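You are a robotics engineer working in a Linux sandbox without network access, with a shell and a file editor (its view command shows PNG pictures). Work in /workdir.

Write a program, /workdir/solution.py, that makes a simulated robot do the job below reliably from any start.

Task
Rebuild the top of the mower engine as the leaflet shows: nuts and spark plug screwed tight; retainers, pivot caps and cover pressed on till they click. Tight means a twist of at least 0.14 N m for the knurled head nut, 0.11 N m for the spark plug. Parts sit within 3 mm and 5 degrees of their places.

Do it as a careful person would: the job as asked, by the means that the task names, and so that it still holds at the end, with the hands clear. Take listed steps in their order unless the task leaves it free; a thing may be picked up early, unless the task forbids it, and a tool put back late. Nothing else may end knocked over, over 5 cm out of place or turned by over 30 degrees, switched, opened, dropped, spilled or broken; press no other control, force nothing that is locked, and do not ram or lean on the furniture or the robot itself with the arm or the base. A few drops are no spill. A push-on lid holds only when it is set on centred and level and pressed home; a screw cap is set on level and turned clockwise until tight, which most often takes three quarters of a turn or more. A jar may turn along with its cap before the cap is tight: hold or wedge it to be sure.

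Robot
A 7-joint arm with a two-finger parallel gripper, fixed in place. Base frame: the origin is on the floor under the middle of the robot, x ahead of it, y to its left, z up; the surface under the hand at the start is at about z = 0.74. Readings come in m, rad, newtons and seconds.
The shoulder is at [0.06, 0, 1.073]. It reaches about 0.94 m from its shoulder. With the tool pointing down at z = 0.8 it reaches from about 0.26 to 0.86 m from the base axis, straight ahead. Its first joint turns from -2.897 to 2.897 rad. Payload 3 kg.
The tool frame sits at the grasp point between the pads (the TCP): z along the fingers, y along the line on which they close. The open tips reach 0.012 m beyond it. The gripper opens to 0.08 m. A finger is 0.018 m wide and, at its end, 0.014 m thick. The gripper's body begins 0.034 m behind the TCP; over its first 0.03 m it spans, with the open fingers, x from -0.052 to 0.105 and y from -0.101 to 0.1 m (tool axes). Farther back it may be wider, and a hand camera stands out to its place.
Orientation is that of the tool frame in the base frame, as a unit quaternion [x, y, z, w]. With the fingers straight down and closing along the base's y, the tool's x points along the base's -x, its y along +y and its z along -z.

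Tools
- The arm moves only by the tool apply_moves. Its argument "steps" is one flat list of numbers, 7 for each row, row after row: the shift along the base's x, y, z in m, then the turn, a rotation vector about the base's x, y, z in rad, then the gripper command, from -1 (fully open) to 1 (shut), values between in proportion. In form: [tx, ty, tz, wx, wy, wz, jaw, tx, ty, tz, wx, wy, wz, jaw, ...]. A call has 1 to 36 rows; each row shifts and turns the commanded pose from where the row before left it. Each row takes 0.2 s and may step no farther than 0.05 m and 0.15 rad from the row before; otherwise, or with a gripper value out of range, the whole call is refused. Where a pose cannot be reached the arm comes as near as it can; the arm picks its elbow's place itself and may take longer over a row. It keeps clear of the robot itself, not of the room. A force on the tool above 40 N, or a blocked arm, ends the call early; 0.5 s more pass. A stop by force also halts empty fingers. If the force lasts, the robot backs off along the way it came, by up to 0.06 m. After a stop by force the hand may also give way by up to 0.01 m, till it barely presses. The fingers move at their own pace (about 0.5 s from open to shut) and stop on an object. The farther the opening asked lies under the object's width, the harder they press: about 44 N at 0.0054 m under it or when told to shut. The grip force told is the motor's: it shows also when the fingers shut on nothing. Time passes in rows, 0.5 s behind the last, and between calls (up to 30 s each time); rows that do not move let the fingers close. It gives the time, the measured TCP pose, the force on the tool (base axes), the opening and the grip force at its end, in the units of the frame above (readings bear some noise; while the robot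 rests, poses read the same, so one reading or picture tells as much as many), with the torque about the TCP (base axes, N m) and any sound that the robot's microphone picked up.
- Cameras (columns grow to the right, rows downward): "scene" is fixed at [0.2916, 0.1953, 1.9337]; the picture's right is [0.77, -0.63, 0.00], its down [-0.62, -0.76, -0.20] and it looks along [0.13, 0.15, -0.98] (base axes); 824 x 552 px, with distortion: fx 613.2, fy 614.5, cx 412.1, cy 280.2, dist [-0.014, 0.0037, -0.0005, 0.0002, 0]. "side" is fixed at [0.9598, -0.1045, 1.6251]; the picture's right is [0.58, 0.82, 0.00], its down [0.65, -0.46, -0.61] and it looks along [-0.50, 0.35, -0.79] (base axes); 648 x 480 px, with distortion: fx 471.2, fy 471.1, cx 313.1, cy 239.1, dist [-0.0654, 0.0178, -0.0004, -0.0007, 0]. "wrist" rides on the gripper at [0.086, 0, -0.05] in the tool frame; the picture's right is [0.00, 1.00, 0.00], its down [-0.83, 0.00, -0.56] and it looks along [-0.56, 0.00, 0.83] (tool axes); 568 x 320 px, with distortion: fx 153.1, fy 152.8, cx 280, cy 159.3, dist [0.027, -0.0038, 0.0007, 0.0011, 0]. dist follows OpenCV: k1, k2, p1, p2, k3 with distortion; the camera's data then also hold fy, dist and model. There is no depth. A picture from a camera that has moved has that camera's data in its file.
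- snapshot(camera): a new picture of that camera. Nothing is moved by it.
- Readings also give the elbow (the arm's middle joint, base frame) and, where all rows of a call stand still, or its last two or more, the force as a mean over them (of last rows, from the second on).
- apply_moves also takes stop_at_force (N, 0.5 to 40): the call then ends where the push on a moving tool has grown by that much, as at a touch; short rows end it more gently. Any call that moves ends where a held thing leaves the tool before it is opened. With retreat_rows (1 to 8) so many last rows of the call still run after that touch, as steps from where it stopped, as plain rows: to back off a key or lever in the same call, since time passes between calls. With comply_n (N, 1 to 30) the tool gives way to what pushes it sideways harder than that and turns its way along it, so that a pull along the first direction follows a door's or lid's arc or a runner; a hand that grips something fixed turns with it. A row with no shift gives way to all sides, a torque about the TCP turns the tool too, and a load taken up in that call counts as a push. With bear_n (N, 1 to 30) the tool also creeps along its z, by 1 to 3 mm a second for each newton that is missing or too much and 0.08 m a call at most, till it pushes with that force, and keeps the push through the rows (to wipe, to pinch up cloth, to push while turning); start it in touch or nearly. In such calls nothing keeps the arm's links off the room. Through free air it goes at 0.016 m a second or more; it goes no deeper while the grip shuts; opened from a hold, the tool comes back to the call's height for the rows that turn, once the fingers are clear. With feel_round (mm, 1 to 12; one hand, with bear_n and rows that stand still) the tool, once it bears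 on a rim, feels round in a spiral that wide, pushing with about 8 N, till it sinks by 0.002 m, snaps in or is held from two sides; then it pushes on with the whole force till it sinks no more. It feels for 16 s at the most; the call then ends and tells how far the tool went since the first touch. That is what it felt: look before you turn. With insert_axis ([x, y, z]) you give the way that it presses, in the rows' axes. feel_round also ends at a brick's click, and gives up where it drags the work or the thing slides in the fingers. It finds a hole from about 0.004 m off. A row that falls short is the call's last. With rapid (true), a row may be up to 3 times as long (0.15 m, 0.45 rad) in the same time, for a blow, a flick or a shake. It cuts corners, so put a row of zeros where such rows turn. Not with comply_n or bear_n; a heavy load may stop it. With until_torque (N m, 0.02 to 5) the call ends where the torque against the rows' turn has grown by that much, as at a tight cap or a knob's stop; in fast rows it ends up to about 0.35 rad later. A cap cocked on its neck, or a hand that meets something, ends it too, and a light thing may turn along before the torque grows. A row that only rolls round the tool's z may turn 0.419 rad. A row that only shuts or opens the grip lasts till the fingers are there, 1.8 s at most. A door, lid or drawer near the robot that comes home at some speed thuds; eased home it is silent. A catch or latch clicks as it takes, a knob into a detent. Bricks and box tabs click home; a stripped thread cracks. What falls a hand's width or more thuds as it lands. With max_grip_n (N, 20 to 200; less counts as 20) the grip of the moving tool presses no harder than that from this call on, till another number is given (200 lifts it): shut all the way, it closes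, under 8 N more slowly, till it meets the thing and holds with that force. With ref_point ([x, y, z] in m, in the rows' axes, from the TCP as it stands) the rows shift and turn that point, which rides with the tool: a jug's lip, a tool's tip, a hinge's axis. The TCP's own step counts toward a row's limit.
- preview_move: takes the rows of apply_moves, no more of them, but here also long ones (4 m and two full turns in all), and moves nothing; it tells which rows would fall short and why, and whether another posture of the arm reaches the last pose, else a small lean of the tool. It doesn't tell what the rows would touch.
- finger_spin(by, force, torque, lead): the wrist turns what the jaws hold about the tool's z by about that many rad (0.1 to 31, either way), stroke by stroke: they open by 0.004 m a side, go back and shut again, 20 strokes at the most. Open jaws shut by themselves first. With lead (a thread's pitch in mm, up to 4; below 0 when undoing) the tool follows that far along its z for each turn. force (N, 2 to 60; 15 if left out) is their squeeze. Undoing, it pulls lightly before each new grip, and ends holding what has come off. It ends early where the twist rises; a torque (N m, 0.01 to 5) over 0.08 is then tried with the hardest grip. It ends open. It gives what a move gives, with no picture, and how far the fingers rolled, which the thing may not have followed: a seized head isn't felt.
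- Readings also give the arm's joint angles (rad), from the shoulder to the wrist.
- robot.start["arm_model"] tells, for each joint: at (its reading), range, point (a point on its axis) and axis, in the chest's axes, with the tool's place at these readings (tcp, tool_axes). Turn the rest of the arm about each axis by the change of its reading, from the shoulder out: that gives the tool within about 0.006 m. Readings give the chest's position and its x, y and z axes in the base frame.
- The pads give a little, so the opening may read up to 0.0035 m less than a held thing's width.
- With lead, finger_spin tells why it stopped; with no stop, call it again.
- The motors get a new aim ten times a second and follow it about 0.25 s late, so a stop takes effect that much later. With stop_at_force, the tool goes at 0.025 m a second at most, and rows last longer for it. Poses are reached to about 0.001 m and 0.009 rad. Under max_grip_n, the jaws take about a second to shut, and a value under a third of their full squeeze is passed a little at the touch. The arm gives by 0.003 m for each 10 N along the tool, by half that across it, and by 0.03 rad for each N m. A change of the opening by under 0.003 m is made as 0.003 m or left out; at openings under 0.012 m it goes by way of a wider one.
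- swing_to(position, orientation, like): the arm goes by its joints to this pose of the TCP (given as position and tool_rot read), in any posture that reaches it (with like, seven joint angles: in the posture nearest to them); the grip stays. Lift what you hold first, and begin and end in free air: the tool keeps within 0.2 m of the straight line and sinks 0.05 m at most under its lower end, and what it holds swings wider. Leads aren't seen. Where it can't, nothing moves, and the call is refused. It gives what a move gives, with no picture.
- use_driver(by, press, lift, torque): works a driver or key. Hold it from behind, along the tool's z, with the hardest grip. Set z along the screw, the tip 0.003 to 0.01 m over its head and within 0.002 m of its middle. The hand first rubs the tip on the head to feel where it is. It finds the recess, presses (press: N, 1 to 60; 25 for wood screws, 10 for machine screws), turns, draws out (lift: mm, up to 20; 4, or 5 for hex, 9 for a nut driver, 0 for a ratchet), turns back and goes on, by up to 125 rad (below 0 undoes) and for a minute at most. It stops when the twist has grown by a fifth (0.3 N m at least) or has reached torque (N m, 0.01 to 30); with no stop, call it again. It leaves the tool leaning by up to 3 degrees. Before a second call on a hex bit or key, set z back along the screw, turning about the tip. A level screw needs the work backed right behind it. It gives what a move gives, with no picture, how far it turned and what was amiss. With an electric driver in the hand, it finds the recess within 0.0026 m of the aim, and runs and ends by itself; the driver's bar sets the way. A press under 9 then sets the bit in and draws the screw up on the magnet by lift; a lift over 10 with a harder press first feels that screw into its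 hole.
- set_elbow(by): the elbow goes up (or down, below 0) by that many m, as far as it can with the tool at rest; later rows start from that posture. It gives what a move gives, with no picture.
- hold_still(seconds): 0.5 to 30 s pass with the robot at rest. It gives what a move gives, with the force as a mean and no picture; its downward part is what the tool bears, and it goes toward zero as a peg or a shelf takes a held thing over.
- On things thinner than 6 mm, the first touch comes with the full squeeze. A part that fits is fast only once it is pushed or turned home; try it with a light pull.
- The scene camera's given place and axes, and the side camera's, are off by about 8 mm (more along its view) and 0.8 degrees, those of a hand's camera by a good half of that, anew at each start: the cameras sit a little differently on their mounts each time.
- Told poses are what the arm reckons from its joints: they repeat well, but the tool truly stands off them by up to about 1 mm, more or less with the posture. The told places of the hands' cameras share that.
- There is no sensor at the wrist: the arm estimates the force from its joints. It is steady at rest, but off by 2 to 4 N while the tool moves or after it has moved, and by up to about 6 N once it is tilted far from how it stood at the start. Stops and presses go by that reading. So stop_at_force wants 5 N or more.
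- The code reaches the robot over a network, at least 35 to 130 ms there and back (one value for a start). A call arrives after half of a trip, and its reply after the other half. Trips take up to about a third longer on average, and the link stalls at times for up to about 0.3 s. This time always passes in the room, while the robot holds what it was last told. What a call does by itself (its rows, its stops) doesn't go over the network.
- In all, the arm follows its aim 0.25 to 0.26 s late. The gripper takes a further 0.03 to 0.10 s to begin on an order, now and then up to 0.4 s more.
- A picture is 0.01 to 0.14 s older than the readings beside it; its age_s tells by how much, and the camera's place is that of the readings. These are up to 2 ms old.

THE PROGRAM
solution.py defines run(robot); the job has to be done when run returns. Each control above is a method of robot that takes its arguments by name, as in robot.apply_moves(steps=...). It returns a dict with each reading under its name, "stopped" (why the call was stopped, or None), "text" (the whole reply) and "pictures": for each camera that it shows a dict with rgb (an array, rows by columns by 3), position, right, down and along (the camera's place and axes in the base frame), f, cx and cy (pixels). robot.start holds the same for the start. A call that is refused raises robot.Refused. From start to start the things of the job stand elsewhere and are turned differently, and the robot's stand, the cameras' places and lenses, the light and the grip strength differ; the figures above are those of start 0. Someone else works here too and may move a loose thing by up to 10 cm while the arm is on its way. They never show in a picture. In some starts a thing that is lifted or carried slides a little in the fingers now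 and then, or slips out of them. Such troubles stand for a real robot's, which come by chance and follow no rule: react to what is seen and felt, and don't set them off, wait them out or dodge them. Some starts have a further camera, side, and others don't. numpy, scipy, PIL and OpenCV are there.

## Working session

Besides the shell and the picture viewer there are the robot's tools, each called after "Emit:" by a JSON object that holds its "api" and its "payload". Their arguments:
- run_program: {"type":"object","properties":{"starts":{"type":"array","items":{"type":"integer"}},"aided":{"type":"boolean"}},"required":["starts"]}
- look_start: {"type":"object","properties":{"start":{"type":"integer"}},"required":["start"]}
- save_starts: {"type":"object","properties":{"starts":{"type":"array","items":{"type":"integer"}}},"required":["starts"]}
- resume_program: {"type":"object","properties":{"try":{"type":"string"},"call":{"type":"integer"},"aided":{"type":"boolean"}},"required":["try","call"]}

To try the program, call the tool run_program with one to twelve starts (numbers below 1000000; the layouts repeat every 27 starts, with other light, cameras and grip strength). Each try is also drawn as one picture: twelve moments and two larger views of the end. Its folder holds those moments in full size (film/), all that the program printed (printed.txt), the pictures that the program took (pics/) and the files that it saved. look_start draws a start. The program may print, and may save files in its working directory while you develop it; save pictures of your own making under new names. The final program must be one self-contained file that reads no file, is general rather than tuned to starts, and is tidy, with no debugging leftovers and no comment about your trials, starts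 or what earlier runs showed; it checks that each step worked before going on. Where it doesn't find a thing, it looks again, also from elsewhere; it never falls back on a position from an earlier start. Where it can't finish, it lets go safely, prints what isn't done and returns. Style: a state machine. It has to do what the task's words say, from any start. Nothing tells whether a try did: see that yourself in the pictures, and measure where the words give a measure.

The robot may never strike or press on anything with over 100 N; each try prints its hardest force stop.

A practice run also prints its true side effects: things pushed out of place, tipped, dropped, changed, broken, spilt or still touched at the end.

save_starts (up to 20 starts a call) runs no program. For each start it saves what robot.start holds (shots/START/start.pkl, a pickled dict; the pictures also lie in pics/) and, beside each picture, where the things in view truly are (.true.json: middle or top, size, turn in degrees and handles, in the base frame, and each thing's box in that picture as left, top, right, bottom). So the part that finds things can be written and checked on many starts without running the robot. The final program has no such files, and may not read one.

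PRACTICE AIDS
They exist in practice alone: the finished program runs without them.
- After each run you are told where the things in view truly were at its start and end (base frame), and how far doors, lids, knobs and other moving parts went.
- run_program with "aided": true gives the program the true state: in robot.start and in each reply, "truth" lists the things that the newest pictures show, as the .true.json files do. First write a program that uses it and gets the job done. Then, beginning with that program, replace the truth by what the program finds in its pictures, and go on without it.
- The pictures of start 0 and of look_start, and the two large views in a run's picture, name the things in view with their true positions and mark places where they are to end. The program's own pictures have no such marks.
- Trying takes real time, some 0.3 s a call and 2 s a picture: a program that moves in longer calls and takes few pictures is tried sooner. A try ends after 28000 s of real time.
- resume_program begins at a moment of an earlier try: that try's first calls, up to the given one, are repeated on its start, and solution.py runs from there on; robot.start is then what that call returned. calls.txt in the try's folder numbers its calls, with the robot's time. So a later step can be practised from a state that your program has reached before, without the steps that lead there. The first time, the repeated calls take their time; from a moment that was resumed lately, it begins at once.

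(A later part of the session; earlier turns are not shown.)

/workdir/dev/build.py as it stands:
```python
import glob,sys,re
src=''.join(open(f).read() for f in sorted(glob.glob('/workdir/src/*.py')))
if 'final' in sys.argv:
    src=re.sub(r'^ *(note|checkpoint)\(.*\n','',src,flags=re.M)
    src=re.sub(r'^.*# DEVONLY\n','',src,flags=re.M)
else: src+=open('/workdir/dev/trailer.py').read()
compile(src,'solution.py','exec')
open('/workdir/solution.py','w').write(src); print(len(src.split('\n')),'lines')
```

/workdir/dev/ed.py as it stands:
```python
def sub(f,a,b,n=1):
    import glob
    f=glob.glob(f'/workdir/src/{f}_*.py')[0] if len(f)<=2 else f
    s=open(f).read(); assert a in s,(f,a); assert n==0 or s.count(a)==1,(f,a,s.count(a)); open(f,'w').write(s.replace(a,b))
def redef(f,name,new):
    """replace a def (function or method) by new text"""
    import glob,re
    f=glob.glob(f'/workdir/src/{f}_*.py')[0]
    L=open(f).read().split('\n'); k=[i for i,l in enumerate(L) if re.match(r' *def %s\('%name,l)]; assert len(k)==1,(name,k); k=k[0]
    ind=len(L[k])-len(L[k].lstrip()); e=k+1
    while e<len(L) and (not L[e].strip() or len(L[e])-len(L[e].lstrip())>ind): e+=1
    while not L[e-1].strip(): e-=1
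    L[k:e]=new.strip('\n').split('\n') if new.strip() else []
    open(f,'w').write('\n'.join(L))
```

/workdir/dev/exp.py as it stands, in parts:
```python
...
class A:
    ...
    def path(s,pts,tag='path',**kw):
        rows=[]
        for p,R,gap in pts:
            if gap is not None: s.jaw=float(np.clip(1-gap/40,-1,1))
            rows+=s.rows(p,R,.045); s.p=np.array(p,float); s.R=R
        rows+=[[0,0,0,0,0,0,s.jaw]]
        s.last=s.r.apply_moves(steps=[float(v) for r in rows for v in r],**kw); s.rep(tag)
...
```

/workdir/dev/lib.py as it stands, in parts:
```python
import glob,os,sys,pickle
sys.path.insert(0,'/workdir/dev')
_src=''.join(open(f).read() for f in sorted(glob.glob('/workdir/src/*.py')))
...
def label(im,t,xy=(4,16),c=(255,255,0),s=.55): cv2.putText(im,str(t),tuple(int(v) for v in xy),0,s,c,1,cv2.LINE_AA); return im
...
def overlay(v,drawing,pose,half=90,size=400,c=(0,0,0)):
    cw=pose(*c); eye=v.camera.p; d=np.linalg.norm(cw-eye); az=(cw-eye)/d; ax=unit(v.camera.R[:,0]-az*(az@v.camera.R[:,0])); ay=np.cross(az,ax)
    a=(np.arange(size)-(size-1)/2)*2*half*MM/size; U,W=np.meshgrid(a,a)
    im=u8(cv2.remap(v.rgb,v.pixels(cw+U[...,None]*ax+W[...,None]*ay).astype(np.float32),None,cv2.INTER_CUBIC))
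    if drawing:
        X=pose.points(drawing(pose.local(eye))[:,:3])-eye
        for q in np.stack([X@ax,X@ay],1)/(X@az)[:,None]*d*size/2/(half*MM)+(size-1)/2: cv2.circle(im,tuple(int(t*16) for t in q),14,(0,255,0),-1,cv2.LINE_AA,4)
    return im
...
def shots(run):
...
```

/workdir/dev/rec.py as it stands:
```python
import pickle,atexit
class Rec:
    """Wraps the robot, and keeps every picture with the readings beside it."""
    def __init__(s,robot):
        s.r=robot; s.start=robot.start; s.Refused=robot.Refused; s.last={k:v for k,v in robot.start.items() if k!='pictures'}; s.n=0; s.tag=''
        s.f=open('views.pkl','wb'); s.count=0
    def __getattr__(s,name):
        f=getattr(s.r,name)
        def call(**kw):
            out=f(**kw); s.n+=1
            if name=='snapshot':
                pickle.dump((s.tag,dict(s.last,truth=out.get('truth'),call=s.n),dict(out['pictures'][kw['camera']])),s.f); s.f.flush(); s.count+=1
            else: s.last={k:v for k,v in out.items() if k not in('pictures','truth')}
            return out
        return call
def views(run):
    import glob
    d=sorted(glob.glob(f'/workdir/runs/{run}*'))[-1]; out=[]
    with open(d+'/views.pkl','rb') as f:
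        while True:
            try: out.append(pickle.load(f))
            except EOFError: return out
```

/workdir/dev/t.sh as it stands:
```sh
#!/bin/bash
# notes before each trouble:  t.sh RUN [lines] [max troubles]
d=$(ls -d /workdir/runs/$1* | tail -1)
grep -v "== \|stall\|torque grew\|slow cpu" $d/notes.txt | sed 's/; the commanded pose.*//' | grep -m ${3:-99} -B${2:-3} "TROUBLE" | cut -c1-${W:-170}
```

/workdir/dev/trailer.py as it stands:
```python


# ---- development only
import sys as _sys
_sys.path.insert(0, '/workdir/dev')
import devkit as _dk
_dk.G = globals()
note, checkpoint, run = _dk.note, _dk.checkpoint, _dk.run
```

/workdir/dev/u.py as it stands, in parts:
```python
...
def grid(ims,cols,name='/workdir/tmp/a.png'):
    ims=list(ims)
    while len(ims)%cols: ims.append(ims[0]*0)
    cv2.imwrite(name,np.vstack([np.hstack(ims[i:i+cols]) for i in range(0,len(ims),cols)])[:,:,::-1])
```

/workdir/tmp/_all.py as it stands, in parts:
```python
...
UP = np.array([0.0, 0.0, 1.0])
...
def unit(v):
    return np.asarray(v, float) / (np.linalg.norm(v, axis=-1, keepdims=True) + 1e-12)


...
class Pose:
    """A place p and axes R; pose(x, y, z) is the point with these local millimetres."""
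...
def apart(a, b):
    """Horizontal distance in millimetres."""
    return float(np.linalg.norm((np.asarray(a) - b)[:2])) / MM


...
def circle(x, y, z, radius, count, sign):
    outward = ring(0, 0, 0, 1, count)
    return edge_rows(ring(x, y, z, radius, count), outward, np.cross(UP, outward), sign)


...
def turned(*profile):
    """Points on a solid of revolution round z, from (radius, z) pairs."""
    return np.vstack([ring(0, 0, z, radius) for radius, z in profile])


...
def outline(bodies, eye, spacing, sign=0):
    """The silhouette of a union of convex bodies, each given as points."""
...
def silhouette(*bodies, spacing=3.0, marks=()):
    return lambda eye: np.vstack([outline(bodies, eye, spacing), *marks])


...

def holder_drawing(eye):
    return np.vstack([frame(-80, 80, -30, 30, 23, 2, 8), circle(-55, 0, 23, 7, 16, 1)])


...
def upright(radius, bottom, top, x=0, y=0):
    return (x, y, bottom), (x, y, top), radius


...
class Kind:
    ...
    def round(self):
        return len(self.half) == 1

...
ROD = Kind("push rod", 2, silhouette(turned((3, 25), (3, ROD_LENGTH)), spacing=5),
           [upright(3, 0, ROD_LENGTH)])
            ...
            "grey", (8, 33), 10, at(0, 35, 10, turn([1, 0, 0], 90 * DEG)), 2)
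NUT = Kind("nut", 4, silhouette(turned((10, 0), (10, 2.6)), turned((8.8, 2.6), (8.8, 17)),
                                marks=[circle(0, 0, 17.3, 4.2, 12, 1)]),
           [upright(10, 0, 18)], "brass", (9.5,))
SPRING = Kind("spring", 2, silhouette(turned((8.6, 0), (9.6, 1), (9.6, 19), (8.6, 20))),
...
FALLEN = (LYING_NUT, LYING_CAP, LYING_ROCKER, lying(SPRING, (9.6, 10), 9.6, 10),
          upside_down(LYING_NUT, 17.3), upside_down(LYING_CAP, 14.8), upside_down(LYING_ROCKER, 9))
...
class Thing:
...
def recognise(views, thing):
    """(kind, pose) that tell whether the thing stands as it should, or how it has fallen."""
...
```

View /workdir/tmp/a.png

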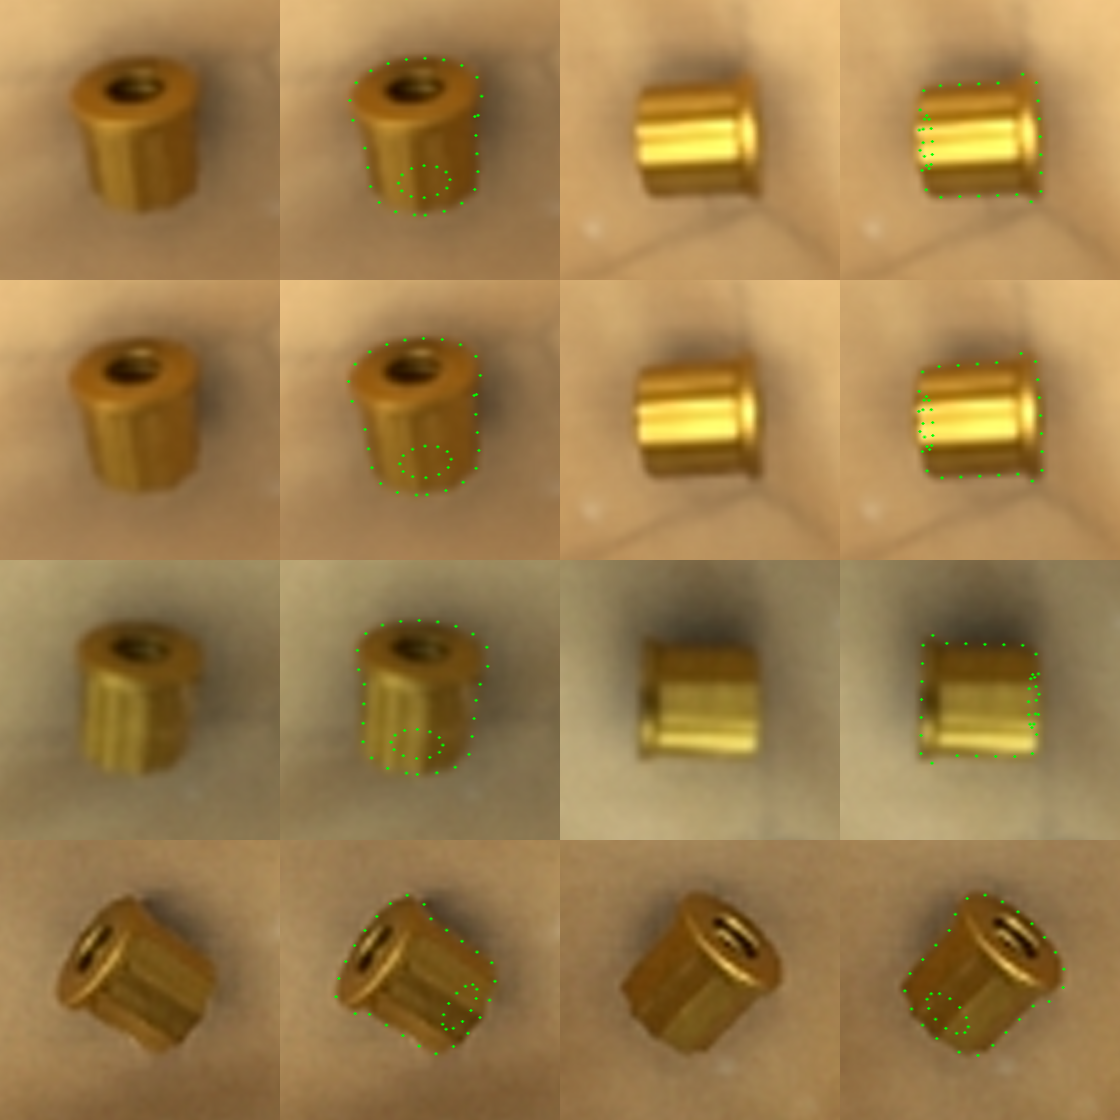

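```bash
cd /workdir && cat > tmp/e.py <<'E'
import sys; sys.path.insert(0,'/workdir/dev')
from ed import *
sub('e','''NUT = Kind("nut", 4, silhouette(turned((10, 0), (10, 2.6)), turned((8.8, 2.6), (8.8, 17)),
                                marks=[circle(0, 0, 17.3, 4.2, 12, 1)]),
           [upright(10, 0, 18)], "brass", (9.5,))''','''NUT = Kind("nut", 4, nut_drawing, [upright(10, 0, 18)], "brass", (9.5,))''')
sub('e','''def holder_drawing(eye):''','''def nut_drawing(eye):
    holes = [circle(0, 0, z, 4.2, 12, 1) for z, side in ((17.3, 1), (0.3, -1)) if side * unit(eye - z * UP)[2] > 0.2]
    return np.vstack([outline([turned((10, 0), (10, 2.6)), turned((8.8, 2.6), (8.8, 17))], eye, 3), *holes])


def holder_drawing(eye):''')
E
python tmp/e.py; cat > tmp/v.py <<'E'
import sys; sys.path.insert(0,'/workdir/dev')
import lib
from lib import *
lib.note=lambda *a,**k:R.append(round(k['match'],2))
data=[]
for run,kss in (('053_start3',((17,18),(21,22),(42,43))),('053_start14',((41,42),(17,18),(21,22))),('053_start6',((35,36),(17,18),(40,41))),('052_start18',((41,52),))):
    V=shots(run)
    for ks in kss:
        vs=[V[k] for k in ks]; v=vs[0]; t=min([t for t in v.truth if 'nut' in t['name']],key=lambda t:apart(np.array(t['centre']),v.hand.p))
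        data.append((vs,Thing(NUT,Pose(np.r_[t['centre'][:2],v.deck.p[2]-.16]+[.002,-.003,0])),t.get('tilt')))
for fl,fh,body,top in ((10,2.6,8.8,17),(9.7,2.2,8.6,17.5),(9.6,2.0,8.4,17.6),(9.8,1.6,8.5,17.8)):
    def nd(eye):
        holes = [circle(0, 0, z, 4.2, 12, 1) for z, side in ((17.3, 1), (0.3, -1)) if side * unit(eye - z * UP)[2] > 0.2]
        return np.vstack([outline([turned((fl, 0), (fl, fh)), turned((body, fh), (body, top))], eye, 3), *holes])
    for k in (NUT,)+FALLEN:
        if k.proper is NUT: k.drawing=nd
    print(fl,fh,body,top)
    for vs,th,tilt in data:
        R=[]; recognise(vs,th); print('  ',tilt,R,end='')
    print()
E
python tmp/v.py
```

```text
10 2.6 8.8 17
   93 [np.float64(0.41), np.float64(0.87), np.float64(0.39)]   93 [np.float64(0.47), np.float64(0.85), np.float64(0.39)]   0 [np.float64(0.93), np.float64(0.55), np.float64(0.44)]   93 [np.float64(0.5), np.float64(0.81), np.float64(0.41)]   93 [np.float64(0.31), np.float64(0.78), np.float64(0.33)]   0 [np.float64(0.83), np.float64(0.52), np.float64(0.44)]   93 [np.float64(0.4), np.float64(0.88), np.float64(0.36)]   0 [np.float64(0.81), np.float64(0.56), np.float64(0.52)]   0 [np.float64(0.8), np.float64(0.49), np.float64(0.47)]   93 [np.float64(0.24), np.float64(0.78), np.float64(0.34)]
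9.7 2.2 8.6 17.5
   93 [np.float64(0.4), np.float64(0.86), np.float64(0.43)]   93 [np.float64(0.44), np.float64(0.83), np.float64(0.43)]   0 [np.float64(0.93), np.float64(0.59), np.float64(0.41)]   93 [np.float64(0.46), np.float64(0.73), np.float64(0.35)]   93 [np.float64(0.31), np.float64(0.68), np.float64(0.36)]   0 [np.float64(0.85), np.float64(0.6), np.float64(0.47)]   93 [np.float64(0.36), np.float64(0.88), np.float64(0.42)]   0 [np.float64(0.8), np.float64(0.59), np.float64(0.55)]   0 [np.float64(0.89), np.float64(0.43), np.float64(0.49)]   93 [np.float64(0.29), np.float64(0.8), np.float64(0.36)]
9.6 2.0 8.4 17.6
   93 [np.float64(0.34), np.float64(0.78), np.float64(0.41)]   93 [np.float64(0.4), np.float64(0.75), np.float64(0.47)]   0 [np.float64(0.88), np.float64(0.47), np.float64(0.48)]   93 [np.float64(0.47), np.float64(0.79), np.float64(0.39)]   93 [np.float64(0.33), np.float64(0.64), np.float64(0.3)]   0 [np.float64(0.79), np.float64(0.61), np.float64(0.51)]   93 [np.float64(0.39), np.float64(0.86), np.float64(0.43)]   0 [np.float64(0.79), np.float64(0.56), np.float64(0.55)]   0 [np.float64(0.77), np.float64(0.52), np.float64(0.47)]   93 [np.float64(0.32), np.float64(0.77), np.float64(0.34)]
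9.8 1.6 8.5 17.8
   93 [np.float64(0.38), np.float64(0.74), np.float64(0.46)]   93 [np.float64(0.45), np.float64(0.8), np.float64(0.43)]   0 [np.float64(0.95), np.float64(0.55), np.float64(0.41)]   93 [np.float64(0.49), np.float64(0.84), np.float64(0.37)]   93 [np.float64(0.32), np.float64(0.65), np.float64(0.24)]   0 [np.float64(0.85), np.float64(0.62), np.float64(0.45)]   93 [np.float64(0.33), np.float64(0.89), np.float64(0.39)]   0 [np.float64(0.86), np.float64(0.6), np.float64(0.47)]   0 [np.float64(0.88), np.float64(0.46), np.float64(0.54)]   93 [np.float64(0.29), np.float64(0.79), np.float64(0.39)]
```

```bash
cd /workdir && mv tmp/hook.py tmp/hook_topple.py && python dev/build.py
```

```text
2518 lines
```

Emit:
{"api": "run_program", "payload": {"starts": [2,3,5,8,9,10,13,14], "aided": true}}

```text
start 2: the program ran to its end; ended at 2053 s after 1170 calls; force stops 0; side effects: none; picture: runs/054_start2/film.png
truly, at the start (base frame, m): copper head gasket middle [0.754, 0.218, 0.755], turned -101.0 degrees; cylinder head middle [0.573, 0.184, 0.78], turned 51.0 degrees; push rod middle [0.855, -0.284, 0.808], turned -111.0 degrees; valve spring middle [0.747, -0.151, 0.75], turned 159.0 degrees; rocker arm middle [0.782, 0.427, 0.745], turned 1.0 degrees; push rod middle [0.835, -0.333, 0.808], turned -111.0 degrees; valve spring middle [0.545, -0.155, 0.75], turned -154.0 degrees; rocker arm middle [0.634, 0.499, 0.745], turned 131.0 degrees; knurled head nut middle [0.578, -0.387, 0.749], turned 160.0 degrees; knurled head nut middle [0.549, 0.014, 0.749], turned -110.0 degrees; knurled head nut middle [0.585, -0.343, 0.749], turned 153.0 degrees; knurled head nut middle [0.678, -0.248, 0.749], turned 52.0 degrees; spark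 plug middle [0.627, -0.147, 0.75], turned -75.0 degrees; spring retainer middle [0.677, -0.349, 0.744], turned 23.0 degrees; spring retainer middle [0.524, -0.359, 0.744], turned 109.0 degrees; red pivot cap middle [0.541, -0.267, 0.748], turned -44.0 degrees
truly, at the end (base frame, m): copper head gasket middle [0.697, 0.0, 0.901], turned -90.0 degrees; cylinder head middle [0.698, 0.0, 0.942], turned -90.0 degrees; push rod middle [0.855, -0.284, 0.808], turned -111.0 degrees; valve spring middle [0.688, 0.017, 0.945], turned -155.0 degrees; rocker arm middle [0.782, 0.427, 0.745], turned 1.0 degrees; push rod middle [0.835, -0.333, 0.808], turned -111.0 degrees; valve spring middle [0.687, -0.015, 0.945], turned 160.0 degrees; rocker arm middle [0.634, 0.499, 0.745], turned 131.0 degrees; knurled head nut middle [0.72, -0.048, 0.944], turned -73.0 degrees; knurled head nut middle [0.72, 0.048, 0.944], turned 1.0 degrees; knurled head nut middle [0.654, -0.048, 0.944], turned -132.0 degrees; knurled head nut middle [0.654, 0.048, 0.944], turned 165.0 degrees; spark plug middle [0.654, 0.0, 0.958], turned 141.0 degrees; spring retainer middle [0.688, 0.016, 0.96], turned 69.0 degrees; spring retainer middle [0.688, -0.016, 0.96], turned 67.0 degrees; red pivot cap middle [0.541, -0.267, 0.748], turned -44.0 degrees
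Trouble: the nut does not come tight.
Trouble: min() iterable argument is empty.
Trouble: min() iterable argument is empty.
Trouble: min() iterable argument is empty.
Trouble: min() iterable argument is empty.
Trouble: min() iterable argument is empty.
Trouble: min() iterable argument is empty.
Trouble: min() iterable argument is empty.
Trouble: min() iterable argument is empty.
Trouble: min() iterable argument is empty.
Trouble: min() iterable argument is empty.
Not done: push rod, push rod, rocker, rocker, pivot cap, pivot cap, cover.

start 3: the program ran to its end; ended at 1785 s after 1042 calls; force stops 0; side effects: none; picture: runs/054_start3/film.png
truly, at the start (base frame, m): copper head gasket middle [0.325, 0.631, 0.755], turned -38.0 degrees; cylinder head middle [0.169, 0.53, 0.78], turned 110.0 degrees; push rod middle [0.677, 0.316, 0.808], turned -46.0 degrees; valve spring middle [0.6, 0.103, 0.75], turned 57.0 degrees; rocker arm middle [0.244, 0.834, 0.745], turned 172.0 degrees; push rod middle [0.712, 0.277, 0.808], turned -46.0 degrees; valve spring middle [0.673, 0.481, 0.75], turned -108.0 degrees; rocker arm middle [0.407, 0.706, 0.745], turned 1.0 degrees; knurled head nut middle [0.539, 0.266, 0.749], turned -26.0 degrees; knurled head nut middle [0.514, 0.223, 0.749], turned 132.0 degrees; knurled head nut middle [0.703, -0.018, 0.749], turned 86.0 degrees; knurled head nut middle [0.553, 0.21, 0.749], turned 41.0 degrees; spark plug middle [0.45, 0.205, 0.75], turned -124.0 degrees; spring retainer middle [0.557, 0.576, 0.744], turned 118.0 degrees; spring retainer middle [0.755, 0.442, 0.744], turned 97.0 degrees; red pivot cap middle [0.589, 0.148, 0.748], turned 51.0 degrees
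truly, at the end (base frame, m): copper head gasket middle [0.456, 0.458, 0.901], turned -45.0 degrees; cylinder head middle [0.456, 0.458, 0.942], turned -45.0 degrees; push rod middle [0.499, 0.477, 0.903], turned -45.0 degrees; valve spring middle [0.461, 0.44, 0.945], turned 42.0 degrees; rocker arm middle [0.457, 0.481, 0.971], turned 136.0 degrees; push rod middle [0.476, 0.5, 0.903], turned -44.0 degrees; valve spring middle [0.437, 0.462, 0.945], turned -32.0 degrees; knurled head nut middle [0.44, 0.508, 0.944], turned 113.0 degrees; knurled head nut middle [0.393, 0.461, 0.944], turned -75.0 degrees; knurled head nut middle [0.508, 0.44, 0.944], turned -104.0 degrees; knurled head nut middle [0.461, 0.393, 0.944], turned -163.0 degrees; spark plug middle [0.425, 0.427, 0.958], turned -173.0 degrees; spring retainer middle [0.438, 0.462, 0.96], turned -171.0 degrees; red pivot cap middle [0.48, 0.459, 0.978], turned -171.0 degrees; red pivot cap middle [0.457, 0.481, 0.978], turned 57.0 degrees; valve cover middle [0.468, 0.469, 0.971], turned -45.0 degrees
Trouble: the fingers did not close on the nut as they should.
Trouble: min() iterable argument is empty.
Trouble: min() iterable argument is empty.
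The engine's top is rebuilt.

start 5: the program ran to its end; ended at 2003 s after 1122 calls; force stops 0; side effects: none; picture: runs/054_start5/film.png
truly, at the start (base frame, m): copper head gasket middle [0.745, 0.125, 0.755], turned -90.0 degrees; cylinder head middle [0.587, 0.19, 0.78], turned -56.0 degrees; push rod middle [0.719, -0.414, 0.808], turned -95.0 degrees; valve spring middle [0.552, -0.259, 0.75], turned -64.0 degrees; rocker arm middle [0.577, 0.053, 0.745], turned 72.0 degrees; push rod middle [0.713, -0.466, 0.808], turned -95.0 degrees; valve spring middle [0.505, -0.244, 0.75], turned -97.0 degrees; rocker arm middle [0.556, 0.324, 0.745], turned 80.0 degrees; knurled head nut middle [0.595, -0.253, 0.749], turned 114.0 degrees; knurled head nut middle [0.645, -0.385, 0.749], turned -179.0 degrees; knurled head nut middle [0.531, -0.337, 0.749], turned 115.0 degrees; knurled head nut middle [0.531, -0.55, 0.749], turned 135.0 degrees; spark plug middle [0.59, -0.073, 0.75], turned 178.0 degrees; spring retainer middle [0.628, -0.49, 0.744], turned -158.0 degrees; spring retainer middle [0.807, -0.279, 0.744], turned -19.0 degrees; red pivot cap middle [0.821, -0.207, 0.748], turned -1.0 degrees
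truly, at the end (base frame, m): copper head gasket middle [0.696, -0.099, 0.901], turned -90.0 degrees; cylinder head middle [0.697, -0.1, 0.942], turned -90.0 degrees; push rod middle [0.74, -0.117, 0.903], turned -91.0 degrees; valve spring middle [0.687, -0.084, 0.945], turned -20.0 degrees; rocker arm middle [0.714, -0.117, 0.971], turned -92.0 degrees; push rod middle [0.74, -0.085, 0.903], turned -91.0 degrees; valve spring middle [0.687, -0.115, 0.945], turned -141.0 degrees; rocker arm middle [0.714, -0.085, 0.971], turned -93.0 degrees; knurled head nut middle [0.72, -0.052, 0.944], turned 179.0 degrees; knurled head nut middle [0.654, -0.148, 0.944], turned -61.0 degrees; knurled head nut middle [0.654, -0.052, 0.944], turned -134.0 degrees; knurled head nut middle [0.72, -0.148, 0.944], turned -85.0 degrees; spark plug middle [0.653, -0.1, 0.958], turned 140.0 degrees; spring retainer middle [0.687, -0.116, 0.96], turned 158.0 degrees; spring retainer middle [0.687, -0.084, 0.96], turned 53.0 degrees; red pivot cap middle [0.714, -0.084, 0.978], turned 41.0 degrees
Trouble: the nut does not come tight.
Trouble: the cover does not go on.
The engine's top is rebuilt.

start 8: the program ran to its end; ended at 1601 s after 931 calls; force stops 0; side effects: none; picture: runs/054_start8/film.png
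truly, at the start (base frame, m): copper head gasket middle [0.5, 0.654, 0.755], turned -97.0 degrees; cylinder head middle [0.295, 0.591, 0.78], turned -85.0 degrees; push rod middle [0.495, 0.126, 0.808], turned -71.0 degrees; valve spring middle [0.63, 0.381, 0.75], turned 129.0 degrees; rocker arm middle [0.392, 0.641, 0.745], turned 15.0 degrees; push rod middle [0.51, 0.076, 0.808], turned -71.0 degrees; valve spring middle [0.315, 0.323, 0.75], turned -33.0 degrees; rocker arm middle [0.656, 0.436, 0.745], turned -109.0 degrees; knurled head nut middle [0.31, 0.187, 0.749], turned -180.0 degrees; knurled head nut middle [0.584, 0.337, 0.749], turned -119.0 degrees; knurled head nut middle [0.388, -0.028, 0.749], turned -100.0 degrees; knurled head nut middle [0.609, 0.167, 0.749], turned -116.0 degrees; spark plug middle [0.601, 0.262, 0.75], turned 27.0 degrees; spring retainer middle [0.335, 0.25, 0.744], turned -14.0 degrees; spring retainer middle [0.337, -0.053, 0.744], turned 31.0 degrees; red pivot cap middle [0.335, 0.042, 0.748], turned 14.0 degrees
truly, at the end (base frame, m): copper head gasket middle [0.447, 0.4, 0.901], turned -90.0 degrees; cylinder head middle [0.448, 0.399, 0.942], turned -90.0 degrees; push rod middle [0.495, 0.126, 0.808], turned -71.0 degrees; valve spring middle [0.63, 0.381, 0.75], turned 129.0 degrees; rocker arm middle [0.677, -0.201, 0.745], turned -108.0 degrees; push rod middle [0.51, 0.076, 0.808], turned -71.0 degrees; valve spring middle [0.315, 0.323, 0.75], turned -33.0 degrees; rocker arm middle [0.656, 0.436, 0.745], turned -109.0 degrees; knurled head nut middle [0.47, 0.352, 0.944], turned -54.0 degrees; knurled head nut middle [0.404, 0.448, 0.944], turned -8.0 degrees; knurled head nut middle [0.404, 0.352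, 0.944], turned -5.0 degrees; knurled head nut middle [0.47, 0.448, 0.944], turned -2.0 degrees; spark plug middle [0.657, 0.239, 0.75], turned -68.0 degrees; spring retainer middle [0.335, 0.25, 0.744], turned -14.0 degrees; spring retainer middle [0.337, -0.053, 0.744], turned 31.0 degrees; red pivot cap middle [0.335, 0.042, 0.748], turned 14.0 degrees
Trouble: there is no way to take the spark plug to its place.
Trouble: there is no way to take the spark plug to its place.
Trouble: there is no way to take the spark plug to its place.
Trouble: there is no way to take the spark plug to its place.
Trouble: there is no way to take the spark plug to its place.
Trouble: there is no way to take the spark plug to its place.
Trouble: there is no way to take the spark plug to its place.
Trouble: there is no way to take the spark plug to its place.
Trouble: there is no way to take the spark plug to its place.
Trouble: there is no way to take the spark plug to its place.
Not done: spark plug, spring, spring, retainer, retainer, push rod, push rod, rocker, rocker, pivot cap, pivot cap, cover.

start 9: the program ran to its end; ended at 1634 s after 950 calls; force stops 0; side effects: none; picture: runs/054_start9/film.png
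truly, at the start (base frame, m): copper head gasket middle [0.533, 0.176, 0.755], turned -79.0 degrees; cylinder head middle [0.364, 0.159, 0.78], turned -87.0 degrees; push rod middle [0.546, -0.356, 0.808], turned -89.0 degrees; valve spring middle [0.485, -0.241, 0.75], turned -3.0 degrees; rocker arm middle [0.649, 0.096, 0.745], turned -96.0 degrees; push rod middle [0.546, -0.409, 0.808], turned -89.0 degrees; valve spring middle [0.389, -0.338, 0.75], turned 164.0 degrees; rocker arm middle [0.583, 0.465, 0.745], turned 134.0 degrees; knurled head nut middle [0.339, -0.302, 0.749], turned -1.0 degrees; knurled head nut middle [0.36, -0.153, 0.749], turned -87.0 degrees; knurled head nut middle [0.4, -0.421, 0.749], turned 173.0 degrees; knurled head nut middle [0.361, -0.473, 0.749], turned -94.0 degrees; spark plug middle [0.426, -0.294, 0.75], turned 140.0 degrees; spring retainer middle [0.645, -0.373, 0.744], turned 100.0 degrees; spring retainer middle [0.463, -0.428, 0.744], turned -1.0 degrees; red pivot cap middle [0.343, -0.072, 0.748], turned -42.0 degrees
truly, at the end (base frame, m): copper head gasket middle [0.496, -0.049, 0.901], turned -90.0 degrees; cylinder head middle [0.498, -0.051, 0.942], turned -90.0 degrees; push rod middle [0.541, -0.067, 0.903], turned -89.0 degrees; valve spring middle [0.488, -0.068, 0.945], turned -93.0 degrees; rocker arm middle [0.514, -0.067, 0.971], turned 91.0 degrees; push rod middle [0.54, -0.035, 0.903], turned -89.0 degrees; valve spring middle [0.487, -0.035, 0.945], turned -153.0 degrees; rocker arm middle [0.514, -0.035, 0.971], turned -89.0 degrees; knurled head nut middle [0.454, -0.002, 0.944], turned 104.0 degrees; knurled head nut middle [0.52, -0.002, 0.944], turned -41.0 degrees; knurled head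 nut middle [0.454, -0.098, 0.944], turned -83.0 degrees; knurled head nut middle [0.52, -0.098, 0.944], turned 32.0 degrees; spark plug middle [0.454, -0.051, 0.958], turned -178.0 degrees; spring retainer middle [0.488, -0.035, 0.96], turned 103.0 degrees; spring retainer middle [0.488, -0.067, 0.96], turned -45.0 degrees; red pivot cap middle [0.515, -0.067, 0.978], turned 51.0 degrees
Trouble: the arm finds no way to swing.
The engine's top is rebuilt.

start 10: the program ran to its end; ended at 1786 s after 1058 calls; force stops 0; side effects: none; picture: runs/054_start10/film.png
truly, at the start (base frame, m): copper head gasket middle [0.556, -0.05, 0.755], turned -103.0 degrees; cylinder head middle [0.307, -0.076, 0.78], turned 99.0 degrees; push rod middle [0.5, -0.568, 0.808], turned -87.0 degrees; valve spring middle [0.314, -0.55, 0.75], turned 172.0 degrees; rocker arm middle [0.512, 0.128, 0.745], turned -49.0 degrees; push rod middle [0.502, -0.62, 0.808], turned -87.0 degrees; valve spring middle [0.436, -0.504, 0.75], turned 170.0 degrees; rocker arm middle [0.286, 0.123, 0.745], turned 109.0 degrees; knurled head nut middle [0.29, -0.431, 0.749], turned -64.0 degrees; knurled head nut middle [0.339, -0.607, 0.749], turned -117.0 degrees; knurled head nut middle [0.598, -0.304, 0.749], turned -92.0 degrees; knurled head nut middle [0.428, -0.649, 0.749], turned 131.0 degrees; spark plug middle [0.585, -0.248, 0.75], turned -81.0 degrees; spring retainer middle [0.337, -0.708, 0.744], turned 5.0 degrees; spring retainer middle [0.265, -0.639, 0.744], turned 127.0 degrees; red pivot cap middle [0.264, -0.278, 0.748], turned -62.0 degrees
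truly, at the end (base frame, m): copper head gasket middle [0.447, -0.299, 0.901], turned -90.0 degrees; cylinder head middle [0.446, -0.301, 0.942], turned -90.0 degrees; push rod middle [0.49, -0.317, 0.903], turned -90.0 degrees; valve spring middle [0.437, -0.318, 0.945], turned 127.0 degrees; rocker arm middle [0.463, -0.285, 0.971], turned 91.0 degrees; valve spring middle [0.436, -0.286, 0.945], turned 113.0 degrees; rocker arm middle [0.463, -0.317, 0.971], turned 91.0 degrees; knurled head nut middle [0.47, -0.252, 0.944], turned 42.0 degrees; knurled head nut middle [0.404, -0.348, 0.944], turned -6.0 degrees; knurled head nut middle [0.404, -0.252, 0.944], turned 22.0 degrees; knurled head nut middle [0.47, -0.348, 0.944], turned -101.0 degrees; spark plug middle [0.402, -0.301, 0.958], turned 142.0 degrees; spring retainer middle [0.437, -0.317, 0.96], turned -37.0 degrees; spring retainer middle [0.436, -0.285, 0.96], turned 170.0 degrees; red pivot cap middle [0.464, -0.317, 0.978], turned 28.0 degrees; red pivot cap middle [0.463, -0.285, 0.978], turned -128.0 degrees
Trouble: the arm was stopped on its way.
The engine's top is rebuilt.

start 13: the program ran to its end; ended at 2312 s after 1352 calls; force stops 0; side effects: none; picture: runs/054_start13/film.png
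truly, at the start (base frame, m): copper head gasket middle [0.263, 0.72, 0.755], turned -49.0 degrees; cylinder head middle [0.153, 0.607, 0.78], turned -26.0 degrees; push rod middle [0.636, 0.371, 0.808], turned -47.0 degrees; valve spring middle [0.47, 0.314, 0.75], turned -127.0 degrees; rocker arm middle [0.076, 0.741, 0.745], turned -16.0 degrees; push rod middle [0.67, 0.332, 0.808], turned -47.0 degrees; valve spring middle [0.821, 0.383, 0.75], turned 122.0 degrees; rocker arm middle [0.174, 0.816, 0.745], turned -79.0 degrees; knurled head nut middle [0.53, 0.282, 0.749], turned 120.0 degrees; knurled head nut middle [0.689, 0.49, 0.749], turned 116.0 degrees; knurled head nut middle [0.563, 0.197, 0.749], turned 101.0 degrees; knurled head nut middle [0.605, 0.217, 0.749], turned 160.0 degrees; spark plug middle [0.485, 0.203, 0.75], turned -35.0 degrees; spring retainer middle [0.672, 0.11, 0.744], turned 113.0 degrees; spring retainer middle [0.608, 0.567, 0.744], turned -69.0 degrees; red pivot cap middle [0.355, 0.317, 0.748], turned 80.0 degrees
truly, at the end (base frame, m): copper head gasket middle [0.386, 0.528, 0.901], turned -45.0 degrees; cylinder head middle [0.388, 0.528, 0.942], turned -45.0 degrees; push rod middle [0.429, 0.547, 0.903], turned -45.0 degrees; valve spring middle [0.392, 0.51, 0.945], turned -173.0 degrees; rocker arm middle [0.411, 0.528, 0.971], turned 134.0 degrees; push rod middle [0.407, 0.57, 0.903], turned -46.0 degrees; valve spring middle [0.369, 0.533, 0.945], turned -156.0 degrees; rocker arm middle [0.388, 0.551, 0.971], turned 134.0 degrees; knurled head nut middle [0.322, 0.532, 0.944], turned 89.0 degrees; knurled head nut middle [0.39, 0.464, 0.944], turned -136.0 degrees; knurled head nut middle [0.437,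 0.511, 0.944], turned -26.0 degrees; knurled head nut middle [0.369, 0.578, 0.944], turned -48.0 degrees; spark plug middle [0.356, 0.497, 0.958], turned -155.0 degrees; spring retainer middle [0.392, 0.51, 0.96], turned 157.0 degrees; spring retainer middle [0.369, 0.533, 0.96], turned 21.0 degrees; red pivot cap middle [0.411, 0.529, 0.978], turned -158.0 degrees
Trouble: the arm was stopped on its way.
Trouble: a swing was stopped.
Trouble: the arm was stopped on its way.
Trouble: the nut does not come tight.
Trouble: the nut has fallen back.
Trouble: the nut does not lie as it did.
Trouble: the arm was stopped on its way.
The engine's top is rebuilt.

start 14: the program ran to its end; ended at 1914 s after 1131 calls; force stops 0; side effects: none; picture: runs/054_start14/film.png
truly, at the start (base frame, m): copper head gasket middle [0.362, 0.642, 0.755], turned -51.0 degrees; cylinder head middle [0.196, 0.55, 0.78], turned -101.0 degrees; push rod middle [0.698, 0.239, 0.808], turned -52.0 degrees; valve spring middle [0.582, 0.303, 0.75], turned 174.0 degrees; rocker arm middle [0.147, 0.755, 0.745], turned -154.0 degrees; push rod middle [0.729, 0.197, 0.808], turned -52.0 degrees; valve spring middle [0.829, 0.155, 0.75], turned -177.0 degrees; rocker arm middle [0.237, 0.753, 0.745], turned -96.0 degrees; knurled head nut middle [0.547, 0.199, 0.749], turned 156.0 degrees; knurled head nut middle [0.586, 0.093, 0.749], turned 91.0 degrees; knurled head nut middle [0.577, 0.154, 0.749], turned -144.0 degrees; knurled head nut middle [0.591, 0.232, 0.749], turned -25.0 degrees; spark plug middle [0.511, 0.127, 0.75], turned -65.0 degrees; spring retainer middle [0.838, 0.257, 0.744], turned 70.0 degrees; spring retainer middle [0.829, 0.343,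 0.744], turned 171.0 degrees; red pivot cap middle [0.361, 0.365, 0.748], turned -65.0 degrees
truly, at the end (base frame, m): copper head gasket middle [0.457, 0.458, 0.901], turned -45.0 degrees; cylinder head middle [0.458, 0.458, 0.942], turned -45.0 degrees; push rod middle [0.5, 0.476, 0.903], turned -45.0 degrees; valve spring middle [0.439, 0.462, 0.945], turned 174.0 degrees; rocker arm middle [0.482, 0.458, 0.971], turned 135.0 degrees; push rod middle [0.478, 0.501, 0.903], turned -45.0 degrees; valve spring middle [0.462, 0.44, 0.945], turned -103.0 degrees; rocker arm middle [0.458, 0.481, 0.971], turned 135.0 degrees; knurled head nut middle [0.508, 0.44, 0.944], turned -25.0 degrees; knurled head nut middle [0.393, 0.461, 0.944], turned -111.0 degrees; knurled head nut middle [0.461, 0.393, 0.944], turned -4.0 degrees; knurled head nut middle [0.44, 0.508, 0.944], turned 134.0 degrees; spark plug middle [0.427, 0.427, 0.958], turned -175.0 degrees; spring retainer middle [0.462, 0.439, 0.96], turned 68.0 degrees; spring retainer middle [0.439, 0.462, 0.96], turned -100.0 degrees; red pivot cap middle [0.481, 0.459, 0.978], turned 26.0 degrees
Trouble: the engine block could not be measured.
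The engine's top is rebuilt.
```

```bash
cd /workdir; grep -A14 "min() iter" runs/054_start2/notes.txt | head -18 | cut -c1-160; for s in 3 5 9 13 14; do echo "== $s"; dev/t.sh 054_start$s 4 7 | grep -v '^ ' | cut -c1-170; done
```

```text
[1009 v71 t1695] TROUBLE min() iterable argument is empty st):
  File "solution.py", line 2347, in run
    self.state = getattr(self, "on_" + self.state.name.lower())()
                 ~~~~~~~~~~~~~~~~~~~~~~~~~~~~~~~~~~~~~~~~~~~~~~^^
  File "solution.py", line 2380, in on_fetch
    if part.kind is step.kind and self.pick(part, mounting_grasps(step.kind), self.usable(step)):
                                  ~~~~~~~~~^^^^^^^^^^^^^^^^^^^^^^^^^^^^^^^^^^^^^^^^^^^^^^^^^^^^^
  File "solution.py", line 1599, in pick
    self.search(thing)
    ~~~~~~~~~~~^^^^^^^
  File "solution.py", line 1561, in search
    found = view and find_things([view], {proper: 1}, known, self.table, thing.patch.p, 220)
                     ~~~~~~~~~~~^^^^^^^^^^^^^^^^^^^^^^^^^^^^^^^^^^^^^^^^^^^^^^^^^^^^^^^^^^^^
  File "solution.py", line 907, in find_things
    2.5 if min(kind.half) < 12 else 5.0, hiding)
--
ValueError: min() iterable argument is empty

== 3
[131 v26 t250] inspect head 90 0 match=0.58 seen=1.00 at=(-1.19,-0.66,0.00) turn=0.26 share=0.67
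[131 v26 t250] head match=0.56 seen=1.00 at=(-1.16,-0.68,35.7) yaw=0.39
[135 v27 t257] sight nut match=0.97 seen=1.00 share=0.95 moved=1.88
[141 v27 t266] grip nut gap=0.00 force=33.0 miss=(0.19,-0.00,0.00) cost=0.00
[141 v27 t266] TROUBLE the fingers did not close on the nut as they should 
--
[829 v60 t1406] feel above=-0.30 off=(0.05,-2.3,0.30) clicked=1
[829 v60 t1406] pressed above=-0.30 clicked=1 force=(0.19,0.42,10.0)
[833 v61 t1411] inspect retainer None 0 match=0.72 seen=1.00 at=(0.55,-1.66,0.00) turn=0.00 share=0.65
[837 v62 t1418] sight push rod match=0.29 seen=1.00 share=1.00 moved=5.4
[839 v63 t1424] TROUBLE min() iterable argument is empty st):
--
ValueError: min() iterable argument is empty

[842 v64 t1432] sight push rod match=0.29 seen=1.00 share=1.00 moved=4.4
[846 v65 t1442] TROUBLE min() iterable argument is empty st):
== 5
[355 v40 t667] load nut held=0.75 match=0.31 seen=0.67 slide=2.3
[358 v40 t672] lower above=7.6 off=(-0.12,0.59) force=(-1.00,-0.20,1.60)
[359 v40 t674] lower above=7.6 off=(0.02,0.58) force=(-0.20,-0.20,1.10)
[362 v40 t683] pull risen=0.00 force=(-1.55,-4.3,-7.0)
[452 v40 t839] TROUBLE the nut does not come tight 
--
[1103 v92 t1940] load cover held=0.75 match=0.61 seen=0.82 slide=2.9
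[1106 v92 t1949] lower above=11.2 off=(-0.41,-0.40) force=(-2.2,-0.90,1.00)
[1107 v92 t1950] lower above=11.2 off=(-0.31,-0.30) force=(-1.70,-0.90,0.80)
[1108 v92 t1967] feel above=11.1 off=(1.19,-5.3,-11.1) clicked=0
[1108 v92 t1967] TROUBLE the cover does not go on 
== 9
[875 v71 t1502] grip pivot cap gap=13.7 force=44.3 miss=(-0.35,-0.00,-0.10) cost=0.00
[880 v71 t1519] swing refused a=(-2.3,0.88,2.3,2.5,-0.65,1.34,0.31) b=(-0.15,-0.27,0.00,2.3,0.00,1.08,-1.73)
[880 v71 t1519] swing refused a=(-2.3,0.88,2.3,2.5,-0.65,1.34,0.31) b=(-0.13,0.13,-0.00,1.77,0.00,1.25,-1.00)
[880 v71 t1519] swing refused a=(-2.3,0.88,2.3,2.5,-0.65,1.34,0.31) b=(-0.13,0.12,-0.00,1.68,0.00,1.35,-0.60)
[880 v71 t1519] TROUBLE the arm finds no way to swing 
== 13
[220 v32 t401] head match=0.70 seen=1.00 at=(0.56,0.64,35.7) yaw=-0.38
[224 v33 t413] sight nut match=0.79 seen=1.00 share=0.87 moved=1.79
[229 v33 t420] grip nut gap=16.2 force=35.9 miss=(0.13,0.00,0.30) cost=0.00
[231 v33 t424] !! {'stopped': 'stopped in row 8: the held thing left the tool
[231 v33 t424] TROUBLE the arm was stopped on its way 
--
[377 v39 t663] inspect nut None 0 match=0.95 seen=1.00 at=(0.98,0.29,0.00) turn=0.00 share=0.82
[381 v40 t671] sight nut match=0.85 seen=1.00 share=0.88 moved=2.2
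[386 v40 t678] grip nut gap=16.8 force=35.9 miss=(-0.09,0.00,-0.10) cost=0.00
[389 v40 t686] !! {'stopped': 'the held thing left the tool
[389 v40 t686] TROUBLE a swing was stopped 
--
[401 v43 t708] form nut tilt=180.0 match=0.39 seen=1.00
[403 v44 t713] sight nut match=0.95 seen=1.00 share=0.90 moved=1.77
[410 v44 t722] grip nut gap=16.2 force=36.3 miss=(-0.23,0.00,-0.70) cost=0.00
[411 v44 t724] !! {'stopped': 'stopped in row 5: the held thing left the tool
[411 v44 t724] TROUBLE the arm was stopped on its way 
--
[436 v49 t768] load nut held=0.27 match=0.78 seen=0.59 slide=1.62
[438 v49 t772] lower above=7.8 off=(-0.19,-0.33) force=(-1.80,1.20,-0.30)
[439 v49 t773] lower above=7.8 off=(-0.19,-0.33) force=(-0.90,0.30,-0.80)
[442 v49 t782] pull risen=0.00 force=(0.89,7.3,-9.3)
[532 v49 t931] TROUBLE the nut does not come tight 
--
[585 v53 t1030] search nut moved=0.00
[589 v55 t1035] form nut tilt=0.00 match=0.18 seen=1.00
[589 v55 t1035] form nut tilt=94.0 match=0.27 seen=1.00
[589 v55 t1035] form nut tilt=180.0 match=0.11 seen=1.00
[589 v55 t1035] TROUBLE the nut has fallen back 
--
[621 v58 t1096] search nut moved=67.0
[625 v60 t1102] form nut tilt=0.00 match=0.82 seen=1.00
[625 v60 t1102] form nut tilt=94.0 match=0.52 seen=1.00
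[625 v60 t1102] form nut tilt=180.0 match=0.42 seen=1.00
[625 v60 t1102] TROUBLE the nut does not lie as it did 
--
[1104 v82 t1884] relocate retainer at=(497.2,-83.7,-160.0)
[1108 v83 t1892] sight retainer match=0.81 seen=1.00 share=0.60 moved=2.2
[1113 v83 t1899] grip retainer gap=19.0 force=36.2 miss=(-0.06,0.00,-0.23) cost=5.0
[1114 v83 t1901] !! {'stopped': 'stopped in row 4: the held thing left the tool
[1114 v83 t1901] TROUBLE the arm was stopped on its way 
== 14
[18 v7 t29] calibrate match=0.62 mount=(0.44,4.5,6.1,0.96,4.3,-3.9) z=898.7
[18 v7 t29] TROUBLE the engine block could not be measured 
```

```bash
cd /workdir && cat > tmp/v.py <<'E'
import sys; sys.path.insert(0,'/workdir/dev')
from lib import *
ims=[]
for run in ('054_start2','054_start3','054_start5'):
    V=shots(run)
    ks=[k for k,v in enumerate(V) if v.step and v.step.kind is ROD and 'sight' in v.tag][:4 if run!='054_start5' else 2]
    for k in ks[:2]:
        v=V[k]; t=min([t for t in v.things if t.kind is ROD],key=lambda t:apart(t.pose.p,v.hand.p))
        print(run,k,[ (x['centre'],x.get('tilt')) for x in v.truth if 'rod' in x['name']],t.pose(z=63),v.hand.p)
        ims.append(label(overlay(v,ROD.drawing,t.pose,70,400,(0,0,80)),run+' %d'%k))
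grid(ims,3)
E
python tmp/v.py; grep -E "sight push|rod tip|grip push" runs/054_*/notes.txt | cut -c6-130 | grep -v start2
```

```text
054_start10/notes.txt:[884 v59 t1468] sight push rod match=1.00 seen=1.00 share=1.00 moved=7.2
054_start10/notes.txt:[886 v60 t1470] sight push rod match=0.96 seen=1.00 share=1.00 moved=1.51
054_start10/notes.txt:[890 v60 t1476] grip push rod gap=4.8 force=44.6 miss=(0.37,0.00,0.33) cost=0.00
054_start10/notes.txt:[896 v61 t1485] rod tip match=0.71 shift=(-3.6,0.20,0.00)
054_start10/notes.txt:[906 v63 t1509] sight push rod match=0.76 seen=1.00 share=1.00 moved=4.7
054_start10/notes.txt:[912 v63 t1518] grip push rod gap=4.8 force=43.9 miss=(0.05,-0.00,-0.64) cost=0.00
054_start10/notes.txt:[918 v64 t1527] rod tip match=0.96 shift=(1.75,-1.53,0.01)
054_start13/notes.txt:[1187 v93 t2023] sight push rod match=0.96 seen=1.00 share=1.00 moved=6.9
054_start13/notes.txt:[1191 v93 t2029] grip push rod gap=4.8 force=36.3 miss=(-0.08,-0.00,-0.22) cost=0.00
054_start13/notes.txt:[1197 v94 t2038] rod tip match=1.00 shift=(-6.3,0.29,0.02)
054_start13/notes.txt:[1207 v96 t2062] sight push rod match=0.96 seen=1.00 share=1.00 moved=6.0
054_start13/notes.txt:[1211 v96 t2068] grip push rod gap=4.8 force=35.9 miss=(0.24,0.00,-0.31) cost=0.00
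054_start13/notes.txt:[1217 v97 t2077] rod tip match=0.92 shift=(-6.0,-0.80,-0.01)
054_start14/notes.txt:[912 v66 t1526] sight push rod match=0.95 seen=1.00 share=1.00 moved=5.8
054_start14/notes.txt:[918 v66 t1534] grip push rod gap=4.8 force=35.2 miss=(-0.04,0.00,0.20) cost=0.00
054_start14/notes.txt:[924 v67 t1543] rod tip match=0.87 shift=(-4.6,1.04,0.01)
054_start14/notes.txt:[934 v69 t1566] sight push rod match=0.86 seen=1.00 share=1.00 moved=8.5
054_start14/notes.txt:[936 v70 t1568] sight push rod match=0.87 seen=1.00 share=1.00 moved=1.69
054_start14/notes.txt:[942 v70 t1576] grip push rod gap=5.0 force=35.2 miss=(-0.26,0.00,0.24) cost=0.00
054_start14/notes.txt:[948 v71 t1585] rod tip match=1.00 shift=(-6.1,-0.08,0.01)
054_start3/notes.txt:[837 v62 t1418] sight push rod match=0.29 seen=1.00 share=1.00 moved=5.4
054_start3/notes.txt:[842 v64 t1432] sight push rod match=0.29 seen=1.00 share=1.00 moved=4.4
054_start3/notes.txt:[849 v66 t1450] sight push rod match=1.00 seen=1.00 share=1.00 moved=4.4
054_start3/notes.txt:[856 v66 t1459] grip push rod gap=4.8 force=42.9 miss=(-0.03,0.00,-0.49) cost=0.00
054_start3/notes.txt:[862 v67 t1469] rod tip match=0.92 shift=(-2.8,0.82,0.02)
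054_start3/notes.txt:[872 v69 t1493] sight push rod match=0.84 seen=1.00 share=1.00 moved=6.4
054_start3/notes.txt:[876 v69 t1498] grip push rod gap=4.8 force=42.9 miss=(-0.02,0.00,-0.18) cost=0.00
054_start3/notes.txt:[882 v70 t1509] rod tip match=0.96 shift=(-1.87,-0.06,0.00)
054_start5/notes.txt:[939 v69 t1649] sight push rod match=0.96 seen=1.00 share=1.00 moved=4.2
054_start5/notes.txt:[947 v69 t1660] grip push rod gap=4.9 force=31.1 miss=(-0.43,-0.00,-0.38) cost=0.00
054_start5/notes.txt:[953 v70 t1669] rod tip match=0.65 shift=(-3.9,0.47,0.02)
054_start5/notes.txt:[963 v72 t1693] sight push rod match=0.96 seen=1.00 share=1.00 moved=5.1
054_start5/notes.txt:[969 v72 t1702] grip push rod gap=5.0 force=31.3 miss=(-0.17,0.00,-0.09) cost=5.0
054_start5/notes.txt:[975 v73 t1711] rod tip match=0.73 shift=(-5.0,0.77,0.88)
054_start9/notes.txt:[782 v58 t1325] sight push rod match=1.00 seen=1.00 share=1.00 moved=4.7
054_start9/notes.txt:[787 v58 t1332] grip push rod gap=4.7 force=44.2 miss=(-0.20,-0.00,0.12) cost=0.00
054_start9/notes.txt:[793 v59 t1342] rod tip match=0.91 shift=(-3.5,-0.04,0.01)
054_start9/notes.txt:[803 v61 t1366] sight push rod match=0.87 seen=1.00 share=1.00 moved=7.1
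054_start9/notes.txt:[805 v62 t1367] sight push rod match=0.96 seen=1.00 share=1.00 moved=0.46
054_start9/notes.txt:[813 v62 t1378] grip push rod gap=4.9 force=43.9 miss=(0.02,0.00,0.54) cost=0.00
054_start9/notes.txt:[819 v63 t1389] rod tip match=0.88 shift=(-5.1,-0.20,0.00)Traceback (most recent call last):
  File "/workdir/tmp/v.py", line 6, in <module>
    ks=[k for k,v in enumerate(V) if v.step and v.step.kind is ROD and 'sight' in v.tag][:4 if run!='054_start5' else 2]
                                     ^^^^^^
AttributeError: 'View' object has no attribute 'step'
```

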